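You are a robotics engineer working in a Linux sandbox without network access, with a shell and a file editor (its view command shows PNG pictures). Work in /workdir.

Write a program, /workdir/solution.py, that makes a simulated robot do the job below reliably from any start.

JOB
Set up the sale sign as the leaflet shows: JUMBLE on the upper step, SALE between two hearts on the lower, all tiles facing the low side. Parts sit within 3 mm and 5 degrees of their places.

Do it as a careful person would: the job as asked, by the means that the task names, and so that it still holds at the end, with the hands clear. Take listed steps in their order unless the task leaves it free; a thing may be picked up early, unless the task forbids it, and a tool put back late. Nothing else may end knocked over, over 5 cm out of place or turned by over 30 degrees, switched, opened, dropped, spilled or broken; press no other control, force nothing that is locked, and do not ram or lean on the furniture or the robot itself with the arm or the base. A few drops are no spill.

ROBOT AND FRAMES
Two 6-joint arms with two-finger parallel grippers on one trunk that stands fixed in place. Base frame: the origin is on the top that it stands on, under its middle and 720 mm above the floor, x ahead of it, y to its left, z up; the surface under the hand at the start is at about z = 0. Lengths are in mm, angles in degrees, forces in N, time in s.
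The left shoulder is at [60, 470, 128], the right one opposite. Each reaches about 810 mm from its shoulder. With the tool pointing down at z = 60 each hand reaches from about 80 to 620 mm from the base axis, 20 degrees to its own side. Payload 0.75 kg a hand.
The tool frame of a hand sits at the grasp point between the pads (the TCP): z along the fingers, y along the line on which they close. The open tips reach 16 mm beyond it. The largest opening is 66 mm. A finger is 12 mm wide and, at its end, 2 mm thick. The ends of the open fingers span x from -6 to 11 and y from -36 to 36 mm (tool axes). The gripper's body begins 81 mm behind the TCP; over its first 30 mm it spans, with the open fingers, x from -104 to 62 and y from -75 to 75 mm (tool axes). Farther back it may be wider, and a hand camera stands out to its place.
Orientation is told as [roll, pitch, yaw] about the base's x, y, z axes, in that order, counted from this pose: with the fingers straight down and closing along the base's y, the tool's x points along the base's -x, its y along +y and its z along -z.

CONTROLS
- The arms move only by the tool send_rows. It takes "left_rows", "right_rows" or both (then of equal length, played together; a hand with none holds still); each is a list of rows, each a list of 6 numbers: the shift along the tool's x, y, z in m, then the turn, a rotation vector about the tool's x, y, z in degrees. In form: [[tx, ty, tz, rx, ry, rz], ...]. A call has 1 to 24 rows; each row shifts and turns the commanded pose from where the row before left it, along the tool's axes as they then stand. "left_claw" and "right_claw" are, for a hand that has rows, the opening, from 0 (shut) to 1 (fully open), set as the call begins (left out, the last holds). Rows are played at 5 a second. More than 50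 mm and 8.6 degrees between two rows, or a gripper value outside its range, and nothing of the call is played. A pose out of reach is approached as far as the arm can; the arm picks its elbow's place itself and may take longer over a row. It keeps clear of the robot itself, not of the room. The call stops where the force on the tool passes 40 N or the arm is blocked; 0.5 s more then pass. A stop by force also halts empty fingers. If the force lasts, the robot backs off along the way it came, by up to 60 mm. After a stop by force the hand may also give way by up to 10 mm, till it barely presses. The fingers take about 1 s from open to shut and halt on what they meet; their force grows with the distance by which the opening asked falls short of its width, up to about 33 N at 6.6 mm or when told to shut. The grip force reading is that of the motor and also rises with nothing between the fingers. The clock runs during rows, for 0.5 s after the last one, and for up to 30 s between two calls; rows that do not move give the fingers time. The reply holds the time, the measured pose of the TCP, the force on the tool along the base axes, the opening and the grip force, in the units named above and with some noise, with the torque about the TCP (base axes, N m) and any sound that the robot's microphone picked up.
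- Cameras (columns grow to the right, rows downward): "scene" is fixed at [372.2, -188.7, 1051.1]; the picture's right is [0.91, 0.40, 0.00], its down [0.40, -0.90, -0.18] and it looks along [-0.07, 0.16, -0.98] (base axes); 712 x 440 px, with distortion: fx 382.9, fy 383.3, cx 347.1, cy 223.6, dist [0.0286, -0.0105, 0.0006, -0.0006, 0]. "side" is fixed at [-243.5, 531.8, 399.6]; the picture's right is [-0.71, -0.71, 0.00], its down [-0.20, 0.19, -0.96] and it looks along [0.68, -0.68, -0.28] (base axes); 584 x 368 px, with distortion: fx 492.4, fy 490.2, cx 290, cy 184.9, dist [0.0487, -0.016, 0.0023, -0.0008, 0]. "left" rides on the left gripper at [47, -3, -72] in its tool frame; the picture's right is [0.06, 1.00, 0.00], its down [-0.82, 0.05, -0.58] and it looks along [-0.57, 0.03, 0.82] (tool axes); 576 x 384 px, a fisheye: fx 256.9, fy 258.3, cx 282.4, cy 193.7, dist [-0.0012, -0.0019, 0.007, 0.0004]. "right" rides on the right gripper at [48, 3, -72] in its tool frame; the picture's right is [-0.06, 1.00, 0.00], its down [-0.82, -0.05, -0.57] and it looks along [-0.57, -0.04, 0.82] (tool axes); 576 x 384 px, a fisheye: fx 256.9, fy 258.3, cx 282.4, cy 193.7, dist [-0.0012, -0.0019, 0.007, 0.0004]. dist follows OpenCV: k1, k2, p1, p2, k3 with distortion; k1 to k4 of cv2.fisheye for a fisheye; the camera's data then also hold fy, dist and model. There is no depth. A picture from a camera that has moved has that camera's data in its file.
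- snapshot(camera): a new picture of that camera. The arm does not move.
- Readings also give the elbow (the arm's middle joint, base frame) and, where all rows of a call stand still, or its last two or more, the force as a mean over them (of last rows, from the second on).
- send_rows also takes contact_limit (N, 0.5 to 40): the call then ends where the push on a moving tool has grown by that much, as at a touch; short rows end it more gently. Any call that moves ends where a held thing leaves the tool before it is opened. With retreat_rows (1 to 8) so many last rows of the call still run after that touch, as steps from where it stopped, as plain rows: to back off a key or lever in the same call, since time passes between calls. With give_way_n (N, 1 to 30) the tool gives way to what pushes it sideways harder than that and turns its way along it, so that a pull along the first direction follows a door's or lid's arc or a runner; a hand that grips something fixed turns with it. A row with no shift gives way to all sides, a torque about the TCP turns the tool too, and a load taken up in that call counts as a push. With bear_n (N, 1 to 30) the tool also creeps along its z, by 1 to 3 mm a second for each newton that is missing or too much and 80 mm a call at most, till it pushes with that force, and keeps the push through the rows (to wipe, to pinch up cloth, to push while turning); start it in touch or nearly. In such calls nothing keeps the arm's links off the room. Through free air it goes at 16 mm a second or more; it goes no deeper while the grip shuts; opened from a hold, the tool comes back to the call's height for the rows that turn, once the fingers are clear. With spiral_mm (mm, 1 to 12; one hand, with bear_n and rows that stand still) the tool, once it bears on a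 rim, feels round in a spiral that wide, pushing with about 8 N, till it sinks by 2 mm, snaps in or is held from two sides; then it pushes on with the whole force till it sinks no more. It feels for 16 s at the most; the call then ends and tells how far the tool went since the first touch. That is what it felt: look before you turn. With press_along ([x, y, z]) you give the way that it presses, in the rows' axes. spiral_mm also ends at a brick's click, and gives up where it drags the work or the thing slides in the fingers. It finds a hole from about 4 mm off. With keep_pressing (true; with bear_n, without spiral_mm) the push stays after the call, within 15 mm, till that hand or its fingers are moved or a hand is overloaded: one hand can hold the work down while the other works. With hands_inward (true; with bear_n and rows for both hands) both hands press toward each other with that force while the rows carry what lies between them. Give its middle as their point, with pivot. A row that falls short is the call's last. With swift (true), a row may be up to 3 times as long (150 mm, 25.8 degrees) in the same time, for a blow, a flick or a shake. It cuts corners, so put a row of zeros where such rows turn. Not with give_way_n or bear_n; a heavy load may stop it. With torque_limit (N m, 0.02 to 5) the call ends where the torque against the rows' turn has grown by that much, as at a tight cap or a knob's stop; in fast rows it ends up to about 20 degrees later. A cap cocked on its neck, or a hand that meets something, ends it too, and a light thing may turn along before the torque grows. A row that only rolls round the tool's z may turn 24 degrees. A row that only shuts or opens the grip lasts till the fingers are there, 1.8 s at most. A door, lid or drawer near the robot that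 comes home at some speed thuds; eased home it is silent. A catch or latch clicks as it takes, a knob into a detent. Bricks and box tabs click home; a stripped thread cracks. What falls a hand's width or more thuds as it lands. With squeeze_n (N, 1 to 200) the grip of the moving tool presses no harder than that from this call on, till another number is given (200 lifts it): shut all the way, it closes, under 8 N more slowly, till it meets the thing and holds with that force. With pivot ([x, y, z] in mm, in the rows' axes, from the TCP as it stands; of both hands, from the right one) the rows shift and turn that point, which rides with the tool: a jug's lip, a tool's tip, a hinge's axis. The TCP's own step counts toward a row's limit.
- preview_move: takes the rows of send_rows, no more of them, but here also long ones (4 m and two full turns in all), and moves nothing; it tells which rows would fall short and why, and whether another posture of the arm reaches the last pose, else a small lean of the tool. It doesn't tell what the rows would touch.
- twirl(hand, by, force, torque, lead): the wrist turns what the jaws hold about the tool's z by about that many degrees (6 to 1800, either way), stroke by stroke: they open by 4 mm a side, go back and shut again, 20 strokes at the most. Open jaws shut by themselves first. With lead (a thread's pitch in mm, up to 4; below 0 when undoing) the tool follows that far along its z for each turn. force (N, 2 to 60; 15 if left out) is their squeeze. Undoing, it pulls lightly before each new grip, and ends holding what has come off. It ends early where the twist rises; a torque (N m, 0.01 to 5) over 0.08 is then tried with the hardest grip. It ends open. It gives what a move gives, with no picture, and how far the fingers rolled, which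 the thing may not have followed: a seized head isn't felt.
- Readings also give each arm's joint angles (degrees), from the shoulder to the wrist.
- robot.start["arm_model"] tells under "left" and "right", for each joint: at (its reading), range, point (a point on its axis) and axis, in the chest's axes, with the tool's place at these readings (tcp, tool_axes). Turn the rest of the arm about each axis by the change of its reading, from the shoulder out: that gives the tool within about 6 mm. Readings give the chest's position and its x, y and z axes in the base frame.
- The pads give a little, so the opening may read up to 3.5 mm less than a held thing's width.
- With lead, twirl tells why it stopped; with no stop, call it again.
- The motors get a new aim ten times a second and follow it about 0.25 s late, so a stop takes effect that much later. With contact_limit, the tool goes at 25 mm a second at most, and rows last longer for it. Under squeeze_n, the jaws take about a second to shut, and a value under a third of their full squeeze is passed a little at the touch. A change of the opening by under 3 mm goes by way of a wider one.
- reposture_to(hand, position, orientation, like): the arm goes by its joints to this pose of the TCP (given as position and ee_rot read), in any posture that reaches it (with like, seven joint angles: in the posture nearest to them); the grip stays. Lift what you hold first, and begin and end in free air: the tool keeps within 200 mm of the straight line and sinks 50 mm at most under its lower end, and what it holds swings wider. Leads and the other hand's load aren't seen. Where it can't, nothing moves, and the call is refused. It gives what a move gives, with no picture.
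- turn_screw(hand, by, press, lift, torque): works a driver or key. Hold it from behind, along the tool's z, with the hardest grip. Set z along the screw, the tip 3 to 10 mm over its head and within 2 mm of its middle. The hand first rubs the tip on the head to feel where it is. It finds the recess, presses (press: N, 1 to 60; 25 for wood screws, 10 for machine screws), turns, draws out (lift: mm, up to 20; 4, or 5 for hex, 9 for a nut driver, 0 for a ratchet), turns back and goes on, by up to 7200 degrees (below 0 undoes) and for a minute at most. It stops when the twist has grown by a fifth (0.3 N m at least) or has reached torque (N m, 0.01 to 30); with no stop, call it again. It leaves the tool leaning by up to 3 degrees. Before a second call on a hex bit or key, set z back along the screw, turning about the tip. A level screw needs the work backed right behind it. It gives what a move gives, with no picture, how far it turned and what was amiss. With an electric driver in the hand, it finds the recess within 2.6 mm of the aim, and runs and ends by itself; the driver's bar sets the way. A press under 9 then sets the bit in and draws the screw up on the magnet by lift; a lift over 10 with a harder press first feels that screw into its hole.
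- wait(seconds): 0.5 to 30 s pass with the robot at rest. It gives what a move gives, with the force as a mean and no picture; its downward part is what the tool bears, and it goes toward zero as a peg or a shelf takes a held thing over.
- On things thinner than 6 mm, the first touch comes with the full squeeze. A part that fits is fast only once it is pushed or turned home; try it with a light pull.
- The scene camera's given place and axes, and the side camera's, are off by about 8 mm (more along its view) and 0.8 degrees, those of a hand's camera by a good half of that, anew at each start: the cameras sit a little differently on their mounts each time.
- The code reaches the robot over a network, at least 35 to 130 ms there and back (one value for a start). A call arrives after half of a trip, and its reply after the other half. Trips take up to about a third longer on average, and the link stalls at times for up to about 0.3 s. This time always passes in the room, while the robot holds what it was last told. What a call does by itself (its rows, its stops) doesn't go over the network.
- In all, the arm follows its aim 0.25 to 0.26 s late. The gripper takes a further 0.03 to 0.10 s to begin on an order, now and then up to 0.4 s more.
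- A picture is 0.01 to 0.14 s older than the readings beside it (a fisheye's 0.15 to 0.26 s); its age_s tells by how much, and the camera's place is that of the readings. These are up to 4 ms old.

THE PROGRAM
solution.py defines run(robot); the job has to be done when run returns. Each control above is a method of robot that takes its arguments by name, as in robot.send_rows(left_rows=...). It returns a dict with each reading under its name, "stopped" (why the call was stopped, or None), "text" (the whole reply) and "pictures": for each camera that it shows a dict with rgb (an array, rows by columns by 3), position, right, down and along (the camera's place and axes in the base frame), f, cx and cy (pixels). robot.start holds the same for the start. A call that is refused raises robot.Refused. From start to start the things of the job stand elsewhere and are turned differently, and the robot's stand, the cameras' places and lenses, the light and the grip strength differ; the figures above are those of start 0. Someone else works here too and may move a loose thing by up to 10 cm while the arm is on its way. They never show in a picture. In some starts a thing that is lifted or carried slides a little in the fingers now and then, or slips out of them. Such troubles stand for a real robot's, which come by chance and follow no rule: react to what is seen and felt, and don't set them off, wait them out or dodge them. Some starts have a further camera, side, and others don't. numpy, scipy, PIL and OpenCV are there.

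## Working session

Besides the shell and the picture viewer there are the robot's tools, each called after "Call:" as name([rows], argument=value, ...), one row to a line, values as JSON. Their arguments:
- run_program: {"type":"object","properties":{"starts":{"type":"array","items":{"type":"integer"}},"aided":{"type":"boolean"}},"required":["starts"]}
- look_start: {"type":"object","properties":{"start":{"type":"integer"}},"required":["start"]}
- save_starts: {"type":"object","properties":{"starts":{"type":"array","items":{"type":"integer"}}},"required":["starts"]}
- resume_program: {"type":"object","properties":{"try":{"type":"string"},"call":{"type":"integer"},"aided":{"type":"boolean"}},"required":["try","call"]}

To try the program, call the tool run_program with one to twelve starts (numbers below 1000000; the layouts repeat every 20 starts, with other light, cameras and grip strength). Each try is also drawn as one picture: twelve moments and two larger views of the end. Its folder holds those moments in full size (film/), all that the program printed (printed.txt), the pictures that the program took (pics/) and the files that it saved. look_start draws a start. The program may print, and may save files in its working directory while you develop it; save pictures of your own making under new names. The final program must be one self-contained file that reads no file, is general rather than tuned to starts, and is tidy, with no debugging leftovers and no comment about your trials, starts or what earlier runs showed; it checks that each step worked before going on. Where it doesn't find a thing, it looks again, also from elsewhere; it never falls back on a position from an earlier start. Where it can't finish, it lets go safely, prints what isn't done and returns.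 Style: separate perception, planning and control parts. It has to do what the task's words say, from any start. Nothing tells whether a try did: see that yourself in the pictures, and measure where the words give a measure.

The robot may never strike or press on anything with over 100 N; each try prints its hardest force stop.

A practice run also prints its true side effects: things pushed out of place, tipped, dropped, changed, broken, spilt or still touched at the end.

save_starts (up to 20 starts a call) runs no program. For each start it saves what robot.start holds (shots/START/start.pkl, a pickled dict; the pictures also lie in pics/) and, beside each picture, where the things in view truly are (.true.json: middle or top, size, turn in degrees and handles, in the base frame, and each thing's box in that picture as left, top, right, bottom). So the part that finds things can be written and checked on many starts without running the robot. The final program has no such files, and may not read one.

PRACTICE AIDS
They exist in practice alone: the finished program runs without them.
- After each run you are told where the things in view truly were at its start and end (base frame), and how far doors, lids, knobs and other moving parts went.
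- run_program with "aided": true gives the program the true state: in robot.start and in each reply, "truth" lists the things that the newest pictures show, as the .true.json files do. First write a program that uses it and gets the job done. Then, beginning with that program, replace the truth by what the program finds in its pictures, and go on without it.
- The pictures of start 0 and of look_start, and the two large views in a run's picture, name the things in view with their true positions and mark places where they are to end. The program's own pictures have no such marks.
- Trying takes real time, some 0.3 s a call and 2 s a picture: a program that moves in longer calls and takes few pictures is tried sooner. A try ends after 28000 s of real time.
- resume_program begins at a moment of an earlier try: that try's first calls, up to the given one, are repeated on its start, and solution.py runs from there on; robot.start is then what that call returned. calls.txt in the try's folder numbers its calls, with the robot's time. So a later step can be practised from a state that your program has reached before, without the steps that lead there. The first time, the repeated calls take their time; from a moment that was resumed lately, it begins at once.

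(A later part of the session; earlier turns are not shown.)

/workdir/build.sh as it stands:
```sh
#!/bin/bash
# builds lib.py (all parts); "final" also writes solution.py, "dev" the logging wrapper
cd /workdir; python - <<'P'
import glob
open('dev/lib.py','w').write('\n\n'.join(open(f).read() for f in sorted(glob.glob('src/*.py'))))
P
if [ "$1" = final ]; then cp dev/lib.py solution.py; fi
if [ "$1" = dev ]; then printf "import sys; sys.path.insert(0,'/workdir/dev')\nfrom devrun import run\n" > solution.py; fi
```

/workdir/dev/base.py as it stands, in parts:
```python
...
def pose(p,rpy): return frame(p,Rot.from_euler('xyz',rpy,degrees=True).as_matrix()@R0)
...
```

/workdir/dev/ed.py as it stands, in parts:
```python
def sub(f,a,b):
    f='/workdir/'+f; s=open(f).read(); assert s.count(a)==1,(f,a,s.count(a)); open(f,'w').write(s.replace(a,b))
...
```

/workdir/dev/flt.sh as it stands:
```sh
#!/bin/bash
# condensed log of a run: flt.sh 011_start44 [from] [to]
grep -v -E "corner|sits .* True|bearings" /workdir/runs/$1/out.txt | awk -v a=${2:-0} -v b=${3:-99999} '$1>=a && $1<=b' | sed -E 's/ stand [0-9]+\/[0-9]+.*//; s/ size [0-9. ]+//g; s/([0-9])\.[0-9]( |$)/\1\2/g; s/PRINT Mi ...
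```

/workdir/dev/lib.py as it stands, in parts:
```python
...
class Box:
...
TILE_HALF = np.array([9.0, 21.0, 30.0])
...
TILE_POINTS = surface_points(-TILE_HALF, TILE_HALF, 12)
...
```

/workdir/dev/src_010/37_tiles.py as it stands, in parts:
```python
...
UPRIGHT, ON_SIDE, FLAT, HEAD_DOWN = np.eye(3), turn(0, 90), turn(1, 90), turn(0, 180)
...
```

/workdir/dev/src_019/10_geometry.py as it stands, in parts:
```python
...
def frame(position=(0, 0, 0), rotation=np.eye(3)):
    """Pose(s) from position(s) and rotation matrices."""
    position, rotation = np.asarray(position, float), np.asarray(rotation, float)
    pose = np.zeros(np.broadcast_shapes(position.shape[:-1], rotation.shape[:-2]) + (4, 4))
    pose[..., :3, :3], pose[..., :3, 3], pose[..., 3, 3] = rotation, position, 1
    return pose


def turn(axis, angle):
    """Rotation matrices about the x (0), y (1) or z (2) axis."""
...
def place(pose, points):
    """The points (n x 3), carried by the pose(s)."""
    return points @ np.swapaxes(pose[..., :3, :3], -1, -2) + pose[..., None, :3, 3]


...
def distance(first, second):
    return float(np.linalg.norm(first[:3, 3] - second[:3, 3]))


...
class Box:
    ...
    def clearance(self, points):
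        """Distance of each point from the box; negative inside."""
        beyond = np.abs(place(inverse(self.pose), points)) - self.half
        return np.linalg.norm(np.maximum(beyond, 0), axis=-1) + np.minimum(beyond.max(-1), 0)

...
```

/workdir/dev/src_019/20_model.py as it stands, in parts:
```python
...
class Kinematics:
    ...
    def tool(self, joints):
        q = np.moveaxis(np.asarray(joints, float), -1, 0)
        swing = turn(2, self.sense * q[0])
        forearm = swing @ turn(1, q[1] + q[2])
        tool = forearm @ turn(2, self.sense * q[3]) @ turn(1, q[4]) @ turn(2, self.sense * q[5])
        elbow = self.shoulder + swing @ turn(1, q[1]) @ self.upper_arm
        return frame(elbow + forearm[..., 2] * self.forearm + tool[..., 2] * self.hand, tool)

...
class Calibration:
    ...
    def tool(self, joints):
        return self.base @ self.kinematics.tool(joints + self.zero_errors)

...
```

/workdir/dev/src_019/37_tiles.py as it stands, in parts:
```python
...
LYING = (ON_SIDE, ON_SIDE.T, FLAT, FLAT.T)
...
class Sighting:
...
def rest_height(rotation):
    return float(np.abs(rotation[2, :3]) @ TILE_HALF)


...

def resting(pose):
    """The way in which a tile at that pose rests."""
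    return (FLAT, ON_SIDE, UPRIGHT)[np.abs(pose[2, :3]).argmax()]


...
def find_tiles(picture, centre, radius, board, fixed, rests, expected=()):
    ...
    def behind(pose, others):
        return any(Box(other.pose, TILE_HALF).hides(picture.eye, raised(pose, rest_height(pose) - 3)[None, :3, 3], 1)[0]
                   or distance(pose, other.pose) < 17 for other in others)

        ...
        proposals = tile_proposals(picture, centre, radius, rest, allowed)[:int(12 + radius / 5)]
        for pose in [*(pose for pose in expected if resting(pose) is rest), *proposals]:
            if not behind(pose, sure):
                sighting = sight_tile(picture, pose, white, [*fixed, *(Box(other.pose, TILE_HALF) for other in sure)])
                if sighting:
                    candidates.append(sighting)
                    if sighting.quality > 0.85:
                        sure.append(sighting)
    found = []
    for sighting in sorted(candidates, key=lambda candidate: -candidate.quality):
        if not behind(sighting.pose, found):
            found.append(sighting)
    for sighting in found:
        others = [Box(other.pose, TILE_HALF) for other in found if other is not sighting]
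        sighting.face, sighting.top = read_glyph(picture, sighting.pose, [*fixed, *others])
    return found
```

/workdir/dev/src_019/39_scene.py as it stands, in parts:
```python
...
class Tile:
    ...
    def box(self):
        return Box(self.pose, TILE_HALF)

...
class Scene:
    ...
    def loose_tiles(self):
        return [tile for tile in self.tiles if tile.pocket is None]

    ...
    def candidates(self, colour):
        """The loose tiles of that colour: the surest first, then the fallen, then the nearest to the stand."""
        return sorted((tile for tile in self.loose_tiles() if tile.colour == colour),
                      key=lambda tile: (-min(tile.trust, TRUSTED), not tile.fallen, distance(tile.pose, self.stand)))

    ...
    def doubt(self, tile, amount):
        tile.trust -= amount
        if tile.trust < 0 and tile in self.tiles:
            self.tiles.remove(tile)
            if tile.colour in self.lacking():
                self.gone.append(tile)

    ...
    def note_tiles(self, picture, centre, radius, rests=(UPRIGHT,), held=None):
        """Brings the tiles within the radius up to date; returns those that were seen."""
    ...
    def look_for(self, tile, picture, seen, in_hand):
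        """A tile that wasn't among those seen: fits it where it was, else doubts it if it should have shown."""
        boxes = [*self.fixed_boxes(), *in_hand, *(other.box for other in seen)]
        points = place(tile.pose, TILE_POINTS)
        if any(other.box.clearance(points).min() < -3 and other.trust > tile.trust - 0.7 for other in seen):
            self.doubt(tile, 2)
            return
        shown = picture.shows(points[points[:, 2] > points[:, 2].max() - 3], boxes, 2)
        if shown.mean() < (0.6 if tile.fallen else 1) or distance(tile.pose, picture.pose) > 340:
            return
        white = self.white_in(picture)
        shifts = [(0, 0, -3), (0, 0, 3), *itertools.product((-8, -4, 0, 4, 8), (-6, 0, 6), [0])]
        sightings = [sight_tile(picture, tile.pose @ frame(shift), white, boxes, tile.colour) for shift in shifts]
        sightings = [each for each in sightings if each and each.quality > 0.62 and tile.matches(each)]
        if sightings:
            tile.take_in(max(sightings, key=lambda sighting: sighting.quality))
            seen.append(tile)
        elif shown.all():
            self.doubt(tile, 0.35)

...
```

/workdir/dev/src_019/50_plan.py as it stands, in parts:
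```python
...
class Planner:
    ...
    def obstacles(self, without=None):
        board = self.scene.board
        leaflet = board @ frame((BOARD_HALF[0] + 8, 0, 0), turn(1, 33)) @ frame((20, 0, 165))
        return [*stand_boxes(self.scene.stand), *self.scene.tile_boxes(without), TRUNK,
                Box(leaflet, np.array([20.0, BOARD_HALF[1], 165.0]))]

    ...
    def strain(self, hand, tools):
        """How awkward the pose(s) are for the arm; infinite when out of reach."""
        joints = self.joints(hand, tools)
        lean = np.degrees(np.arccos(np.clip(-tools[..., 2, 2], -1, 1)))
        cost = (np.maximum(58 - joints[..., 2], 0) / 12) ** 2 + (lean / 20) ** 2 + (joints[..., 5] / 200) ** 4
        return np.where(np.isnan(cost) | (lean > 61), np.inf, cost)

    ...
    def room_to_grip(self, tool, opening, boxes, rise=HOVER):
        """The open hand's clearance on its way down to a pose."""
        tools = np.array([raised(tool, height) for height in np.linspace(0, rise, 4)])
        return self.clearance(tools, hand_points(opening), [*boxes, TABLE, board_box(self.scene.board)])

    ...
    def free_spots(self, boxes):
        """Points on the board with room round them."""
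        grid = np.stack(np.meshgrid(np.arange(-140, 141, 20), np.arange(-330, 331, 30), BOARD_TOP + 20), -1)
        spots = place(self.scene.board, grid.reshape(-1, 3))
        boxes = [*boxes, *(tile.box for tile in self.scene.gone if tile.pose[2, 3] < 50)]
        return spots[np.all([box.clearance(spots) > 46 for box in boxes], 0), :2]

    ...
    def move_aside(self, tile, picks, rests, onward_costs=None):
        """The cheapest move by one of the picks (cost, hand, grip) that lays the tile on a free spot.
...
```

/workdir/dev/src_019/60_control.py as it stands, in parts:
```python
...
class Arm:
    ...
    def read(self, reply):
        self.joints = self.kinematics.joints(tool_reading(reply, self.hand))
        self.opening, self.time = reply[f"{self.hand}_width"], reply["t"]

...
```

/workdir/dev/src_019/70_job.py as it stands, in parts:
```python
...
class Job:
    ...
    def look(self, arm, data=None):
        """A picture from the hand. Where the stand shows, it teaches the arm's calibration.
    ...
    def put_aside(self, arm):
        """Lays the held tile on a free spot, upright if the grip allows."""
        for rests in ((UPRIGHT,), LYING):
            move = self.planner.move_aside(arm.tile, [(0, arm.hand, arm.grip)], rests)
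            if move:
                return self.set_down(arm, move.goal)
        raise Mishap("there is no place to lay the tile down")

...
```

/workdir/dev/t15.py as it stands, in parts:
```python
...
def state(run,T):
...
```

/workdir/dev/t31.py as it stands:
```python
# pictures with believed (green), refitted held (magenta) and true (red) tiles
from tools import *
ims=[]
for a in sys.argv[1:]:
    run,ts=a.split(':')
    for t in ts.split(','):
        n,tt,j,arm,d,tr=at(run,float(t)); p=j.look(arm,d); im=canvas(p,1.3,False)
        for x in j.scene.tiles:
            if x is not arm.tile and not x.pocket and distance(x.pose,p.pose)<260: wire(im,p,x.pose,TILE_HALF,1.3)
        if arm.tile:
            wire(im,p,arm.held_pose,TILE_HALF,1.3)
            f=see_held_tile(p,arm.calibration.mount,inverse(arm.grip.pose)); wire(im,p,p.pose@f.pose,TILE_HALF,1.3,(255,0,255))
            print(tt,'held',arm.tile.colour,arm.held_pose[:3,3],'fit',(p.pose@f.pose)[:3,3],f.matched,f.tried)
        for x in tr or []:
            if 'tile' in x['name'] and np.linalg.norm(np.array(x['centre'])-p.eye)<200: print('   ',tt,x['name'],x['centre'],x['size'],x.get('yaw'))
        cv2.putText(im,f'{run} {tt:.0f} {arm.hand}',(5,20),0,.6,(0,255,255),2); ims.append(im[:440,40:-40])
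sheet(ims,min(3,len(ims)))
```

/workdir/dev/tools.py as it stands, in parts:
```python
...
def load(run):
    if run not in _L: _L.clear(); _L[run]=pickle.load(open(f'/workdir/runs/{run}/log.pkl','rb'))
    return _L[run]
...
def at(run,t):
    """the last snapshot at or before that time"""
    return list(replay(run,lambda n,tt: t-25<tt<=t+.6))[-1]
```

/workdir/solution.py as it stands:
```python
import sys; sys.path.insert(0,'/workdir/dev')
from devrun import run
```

```bash
cd /workdir && dev/flt.sh 020_start192 | head -80; cat > dev/t34.py <<'E'
# when did a spare tile move?
from tools import *
L=load(sys.argv[1]); last=None
for name,kw,r in L:
    if r and 't' in r: t=r['t']
    for x in (r or {}).get('truth') or []:
        if x['name'].startswith(sys.argv[2]):
            k=(tuple(x['centre']),x['yaw'])
            if k!=last: print(round(t),k); last=k
E
cd dev; python t34.py 020_start192 brown
```

```text
   59 take left red True w18/16 moved -1 1 0 at 480 53 43 off 0 0 0
   74 set_down 211 -11 42
   74 FAULT stand believed at 357 -140 not 318 -162
   86 : things have changed round the red tile
   88 seek_stand
   96   stand 318 -163
  106 take right red True w18/16 moved -0 -0 -0 at 210 -11 42 off 0 -1 -0
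  121 FAULT orange believed at 361 -431 not 334 -450
  128   add orange 333 -450 42 up -0 0 1 q0.93 face 2 top 0
  128 : the orange tile doesn't show where it was
  140 study orange 4 2 trust 0 334 -450 42
  150 take right orange True w18/16 moved -0 -0 0 at 334 -450 42 off -0 -0 -0
  180 take right yellow True w18/16 moved -0 0 -0 at 301 -380 42 off -0 -0 0
  198 FAULT green believed at 443 71 not 437 140
  209 : the green tile doesn't show where it was
  212 search green [443.36  71.29  42.  ]
  235   add green 438 141 42 up 0 -0 1 q1.00 face 3 top 3
  235   stray green 4 spot 455 146 9 truth 430 145 42
  235   lacking []
  248 take left green True w18/16 moved -0 -0 -0 at 437 141 43 off -0 -0 -0
  264 set_down 211 -11 42
  264 FAULT green believed at 234 -13 not 211 -11
  276 : the green tile doesn't show where it was
  279 search green [234  -13.95  42.  ]
  317   add green 211 -11 42 up -0 -0 1 q1.00 face 3 top 2
  317   stray green 4 spot 204 -1 9 truth 208 -11 42
  317   lacking []
  338 take right green True w18/16 moved -0 -0 -0 at 211 -11 42 off 0 -0 -0
  368 take right blue True w18/16 moved 0 0 0 at 216 -379 42 off 0 0 -0
  400 take left purple True w18/16 moved -0 0 -0 at 395 55 43 off 0 1 0
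  416 set_down 211 -11 42
  432 take right purple True w18/16 moved -0 -0 -0 at 209 -11 41 off -0 1 0
  464 take left white True w18/16 moved 0 -0 -0 at 351 142 43 off 0 -0 -0
  484 set_down 211 -11 42
  500 take right white True w18/16 moved 0 0 0 at 211 -10 42 off -0 -0 0
  527 take right teal True w18/16 moved -0 -0 -0 at 309 55 42 off -0 -0 -0
  547   sits S None None
  568 take right pink True w18/16 moved 0 0 0 at 432 -459 42 off -0 -1 0
  603 study blue 2 4 trust 1 472 -384 42
  614 take right blue True w18/16 moved -1 0 0 at 471 -384 42 off -0 -0 -0
  615 FAULT drop blue at 469 -384 117
  618 : (injected) it left the tool
  620 search blue [ 470.62 -383.47  131.34]
  648   add blue 427 -381 21 up 1 -0 0 q1.00 face 8 top 0
  648   stray blue 4 spot 426 -378 9 truth 345 -233 106.0| 431 -376 21
  648   lacking []
  664   add blue 413 -374 40 up -0 -0 1 q0.70 face 0 top 0
  669 take right blue True w42/40 moved 1 0 -0 at 428 -380 21 off 0 0 -0
  676 : the place for the tile is no longer free
  680  while clearing the hands: there is no place to lay the tile down
      x3
  696 search blue [ 465.62 -382.23   49.72]
  724   add blue 464 -381 21 up 1 0 0 q1.00 face 8 top 0
  724   stray blue 4 spot 463 -384 9 truth 345 -233 106.0| 467 -376 21
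  724   lacking []
  741 take right blue True w42/40 moved -0 -0 0 at 464 -380 20 off -1 -1 0
  759 set_down 464 -375 42
  771 study blue 14 2 trust 1 466 -377 42
  783 take right blue True w18/16 moved -0 0 -0 at 466 -377 41 off 0 0 0
  815 take right purple True w18/16 moved -0 -0 -0 at 224 56 42 off -0 0 0
  851 take left white True w18/16 moved 0 0 0 at 254 141 43 off 0 1 0
  867 set_down 231 18 42
  867 FAULT grey believed at 243 -531 not 255 -467
  883 take right white True w18/16 moved -0 -0 0 at 230 18 41 off 0 1 0
  918 PRINT The sign is set up.
0 ((390.0, -378.0, 42.0), -78.0)
616 ((387.0, -378.0, 42.0), -91.0)
617 ((386.0, -378.0, 42.0), -91.0)
```

```bash
cd /workdir/dev && awk '$1>=660 && $1<=700' ../runs/020_start192/out.txt | cut -c1-150; cat > t35.py <<'E'
from t15 import *
t,j=state('020_start192',680); P=j.planner; arm=j.arms['right']; tile=arm.tile; g=arm.grip
print(t,tile.colour,tile.pose,g.pose,g.width,g.play,arm.held_pose)
for x in j.scene.loose_tiles(): print(x.colour,x.pose[:3,3],round(x.trust,2))
boxes=P.obstacles(tile); print(len(P.free_spots(boxes)))
for rests in ((UPRIGHT,),LYING):
    print(P.move_aside(tile,[(0,'right',g)],rests))
    for rest in rests:
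        for yaw in range(-180,180,60):
            goal=frame((200,-300,BOARD_TOP+rest_height(rest)),turn(2,yaw)@rest); tool=goal@g.pose
            print('  ',yaw,tool[:3,2],P.strain('right',tool),P.room_to_grip(tool,g.opening,[]))
E
python t35.py | head -70; python t31.py 020_start192:664,676
```

```text
  664   add blue 413.5 -374.4 40.7 up -0.0 -0.0 1.0 q0.70 face 0.0 top 0.6
  669 take right blue True w42/40.8 moved 1.2 0.1 -0.0 at 428.5 -380.9 21.4 off 0.8 0.7 -0.0
  676   held -0.3 1.1 1.9 stand 25/25 -0.7 0.8 -0.0 local 
  676 PRINT Mishap: the place for the tile is no longer free
  680 PRINT Mishap while clearing the hands: there is no place to lay the tile down
  683 PRINT Mishap while clearing the hands: there is no place to lay the tile down
  686 PRINT Mishap while clearing the hands: there is no place to lay the tile down
  689 PRINT Mishap while clearing the hands: there is no place to lay the tile down
  696 search blue [ 465.62 -382.23   49.72]
680.0 blue [[   0.     -1.     -0.02  463.9 ]
 [  -0.03    0.02   -1.   -380.89]
 [   1.      0.     -0.03  105.31]
 [   0.      0.      0.      1.  ]] [[ 0.03  0.   -1.    9.27]
 [ 0.    1.    0.    0.05]
 [ 1.   -0.    0.03 -1.49]
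 [ 0.    0.    0.    1.  ]] 42.0 11.0 [[   0.     -1.     -0.02  464.4 ]
 [  -0.03    0.02   -1.   -381.81]
 [   1.      0.     -0.03  140.64]
 [   0.      0.      0.      1.  ]]
brown [ 383.35 -382.82   42.58] 1.0
white [253.99 142.14  42.34] 1.0
purple [224.44  57.41  42.01] 1.0
grey [ 255.19 -467.48   43.06] 1.0
blue [ 463.9  -380.89  105.31] 0.89
blue [ 413.47 -374.39   40.66] 0.1
150
None
   -180 [ 1.   -0.    0.03] inf -67.66111152651791
   -120 [0.5  0.86 0.03] inf -67.66111152651791
   -60 [-0.5   0.87  0.03] inf -67.66111152651791
   0 [-1.    0.    0.03] inf -67.66111152651791
   60 [-0.5  -0.86  0.03] inf -67.66111152651791
   120 [ 0.5  -0.87  0.03] inf -67.66111152651791
None
   -180 [1.   0.03 0.  ] inf -42.1465287477389
   -120 [0.47 0.88 0.  ] inf -42.1465287477389
   -60 [-0.53  0.85  0.  ] inf -42.1465287477389
   0 [-1.   -0.03  0.  ] inf -42.1465287477389
   60 [-0.47 -0.88  0.  ] inf -42.1465287477389
   120 [ 0.53 -0.85  0.  ] inf -42.1465287477389
   -180 [ 1.   -0.03 -0.  ] inf -42.013042163116324
   -120 [ 0.53  0.85 -0.  ] inf -42.013042163116324
   -60 [-0.47  0.88 -0.  ] inf -42.013042163116324
   0 [-1.    0.03 -0.  ] inf -42.013042163116324
   60 [-0.53 -0.85 -0.  ] inf -42.013042163116324
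   120 [ 0.47 -0.88 -0.  ] inf -42.013042163116324
   -180 [-0.03 -0.    1.  ] inf -219.86062071723956
   -120 [-0.02 -0.03  1.  ] inf -219.86062071723956
   -60 [ 0.02 -0.03  1.  ] inf -219.86062071723956
   0 [0.03 0.   1.  ] inf -219.86062071723956
   60 [0.02 0.03 1.  ] inf -219.86062071723956
   120 [-0.02  0.03  1.  ] inf -219.86062071723956
   -180 [ 0.03 -0.   -1.  ] 0.17576012629411494 1.6915477558991903
   -120 [ 0.02  0.03 -1.  ] 0.5117806268614074 1.6915477558991903
   -60 [-0.02  0.03 -1.  ] 0.0862208108695692 1.6915477558991903
   0 [-0.03  0.   -1.  ] 0.011932130813422086 1.6915477558991903
   60 [-0.02 -0.03 -1.  ] 0.009076152051305105 1.6915477558991903
   120 [ 0.02 -0.03 -1.  ] 0.02189933600084712 1.6915477558991903
    663.6 blue letter tile [345.0, -233.0, 106.0] [42.0, 18.0, 60.0] -90.0
    663.6 blue letter tile [431.0, -376.0, 21.0] [42.0, 18.0, 60.0] -92.0
    663.6 purple letter tile [345.0, -280.0, 106.0] [42.0, 18.0, 60.0] -90.0
    663.6 brown letter tile [386.0, -378.0, 42.0] [42.0, 18.0, 60.0] -91.0
    663.6 grey letter tile [260.0, -465.0, 42.0] [42.0, 18.0, 60.0] -91.0
675.7 held blue [ 464.05 -380.69  104.8 ] fit [ 464.11 -380.67  105.8 ] 65 75
    675.7 blue letter tile [467.0, -375.0, 106.0] [42.0, 18.0, 60.0] 0.0
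    675.7 purple letter tile [345.0, -280.0, 106.0] [42.0, 18.0, 60.0] -90.0
    675.7 brown letter tile [386.0, -378.0, 42.0] [42.0, 18.0, 60.0] -91.0
```

View /workdir/m1.png

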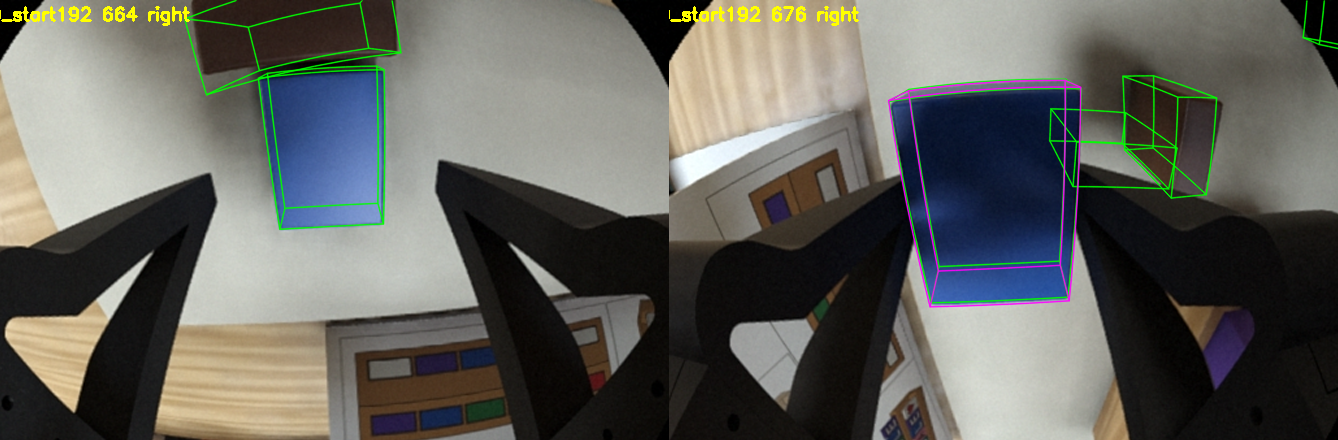

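```bash
cd /workdir && PYTHONPATH=dev python - <<'E'
from ed import *
sub('src/37_tiles.py','''    found = []
    for sighting in sorted(candidates, key=lambda candidate: -candidate.quality):
        if not behind(sighting.pose, found):
''','''    found = []
    for sighting in sorted(candidates, key=lambda candidate: -candidate.quality):
        if not behind(sighting.pose, found) and not any(overlap(sighting.pose, other.pose) > 6 for other in found):
''')
sub('src/37_tiles.py','''def resting(pose):''','''def overlap(pose, other):
    """How deep a tile at one pose reaches into a tile at the other."""
    return -Box(other, TILE_HALF).clearance(place(pose, TILE_POINTS)).min()


def resting(pose):''')
sub('src/39_scene.py','''        points = place(tile.pose, TILE_POINTS)
        if any(other.box.clearance(points).min() < -3 and other.trust > tile.trust - 0.7 for other in seen):
            self.doubt(tile, 2)
            return
''','''        if any(overlap(tile.pose, other.pose) > 3 and other.trust > tile.trust - 0.7 for other in seen):
            self.doubt(tile, 2)
            return
        points = place(tile.pose, TILE_POINTS)
''')
sub('src/70_job.py','''        for rests in ((UPRIGHT,), LYING):
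            move = self.planner.move_aside(arm.tile, [(0, arm.hand, arm.grip)], rests)
''','''        grip = replace(arm.grip, pose=arm.grip.pose @ frame((0, 0, -3)))    # the fingertips may graze the board
        for rests in ((UPRIGHT,), LYING):
            move = self.planner.move_aside(arm.tile, [(0, arm.hand, grip)], rests)
''')
E
./build.sh dev; python dev/unused.py; grep -n "TILE_POINTS =" -A3 src/*.py; cd dev; cat > t36.py <<'E'
from tools import *
for a in sys.argv[1:]:
    run,T,col=a.split(':'); n,tt,j,arm,d,tr=at(run,float(T)); p=j.look(arm,d); sc=j.scene
    t=min(sc.candidates(col),key=lambda t:distance(t.pose,p.pose))
    print(a,tt,[(x.colour,x.pose[:3,3].round(),round(x.trust,2)) for x in sc.note_tiles(p,t.pose[:3,3],110,t.rests)])
E
python t36.py 020_start192:664:blue 017_start175:206:orange 017_start175:393:orange 017_start175:1413:orange 017_start170:515:purple 017_start170:1596:blue
```

```text
src/20_model.py:105:TILE_POINTS = surface_points(-TILE_HALF, TILE_HALF, 12)
src/20_model.py-106-
src/20_model.py-107-
src/20_model.py-108-def hand_points(opening):
020_start192:664:blue 663.6 [('blue', array([ 428., -381.,   21.]), 0.89)]
017_start175:206:orange 206.5 [('orange', array([357., -79.,  49.]), 0.72)]
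017_start175:393:orange 392.6 [('orange', array([354., -79.,  52.]), 0.48)]
017_start175:1413:orange 1412.7 [('orange', array([334., -90.,  48.]), 0.8)]
017_start170:515:purple 514.9 [('purple', array([347., -44.,  49.]), 1.0)]
017_start170:1596:blue 1595.7 [('blue', array([ 341., -241.,   49.]), 1.0)]
```

```bash
cd /workdir && diff -r dev/src_019 src | head -60; ./build.sh final && python dev/unused.py; python -c "
import ast,sys
s=open('solution.py').read(); t=ast.parse(s); print(len(s.splitlines()),'lines')
print([ast.unparse(n) for n in t.body if isinstance(n,(ast.Import,ast.ImportFrom))])
"; grep -n -E "open\(|truth|pickle|/workdir|imwrite|debug|TODO|start [0-9]" solution.py; sed -n 1,30p solution.py
```

```text
diff -r dev/src_019/37_tiles.py src/37_tiles.py
59a60,64
> def overlap(pose, other):
>     """How deep a tile at one pose reaches into a tile at the other."""
>     return -Box(other, TILE_HALF).clearance(place(pose, TILE_POINTS)).min()
> 
> 
278c283
<         if not behind(sighting.pose, found):
---
>         if not behind(sighting.pose, found) and not any(overlap(sighting.pose, other.pose) > 6 for other in found):
diff -r dev/src_019/39_scene.py src/39_scene.py
261,262c261
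<         points = place(tile.pose, TILE_POINTS)
<         if any(other.box.clearance(points).min() < -3 and other.trust > tile.trust - 0.7 for other in seen):
---
>         if any(overlap(tile.pose, other.pose) > 3 and other.trust > tile.trust - 0.7 for other in seen):
264a264
>         points = place(tile.pose, TILE_POINTS)
diff -r dev/src_019/70_job.py src/70_job.py
362a363
>         grip = replace(arm.grip, pose=arm.grip.pose @ frame((0, 0, -3)))    # the fingertips may graze the board
364c365
<             move = self.planner.move_aside(arm.tile, [(0, arm.hand, arm.grip)], rests)
---
>             move = self.planner.move_aside(arm.tile, [(0, arm.hand, grip)], rests)
2489 lines
['import itertools', 'from contextlib import contextmanager, suppress', 'from dataclasses import dataclass, field, replace', 'import cv2', 'import numpy as np', 'from scipy.optimize import least_squares', 'from scipy.spatial.transform import Rotation']
"""Sets up the JUMBLE SALE sign: twelve tiles go into the pockets of a stepped stand.

The arms' readings are off by millimetres and degrees, so every grasp and every insertion is
aimed by the hand camera, which sees tile, fingers and pocket in one picture.

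Parts: geometry, things and arm model, perception, planning, control, the job.
Lengths are in mm, angles in degrees; poses are 4 x 4 matrices.
"""
import itertools
from contextlib import contextmanager, suppress
from dataclasses import dataclass, field, replace

import cv2
import numpy as np
from scipy.optimize import least_squares
from scipy.spatial.transform import Rotation


# ======================================================================================
# Geometry
# ======================================================================================

inverse = np.linalg.inv


def frame(position=(0, 0, 0), rotation=np.eye(3)):
    """Pose(s) from position(s) and rotation matrices."""
    position, rotation = np.asarray(position, float), np.asarray(rotation, float)
    pose = np.zeros(np.broadcast_shapes(position.shape[:-1], rotation.shape[:-2]) + (4, 4))
    pose[..., :3, :3], pose[..., :3, 3], pose[..., 3, 3] = rotation, position, 1
```

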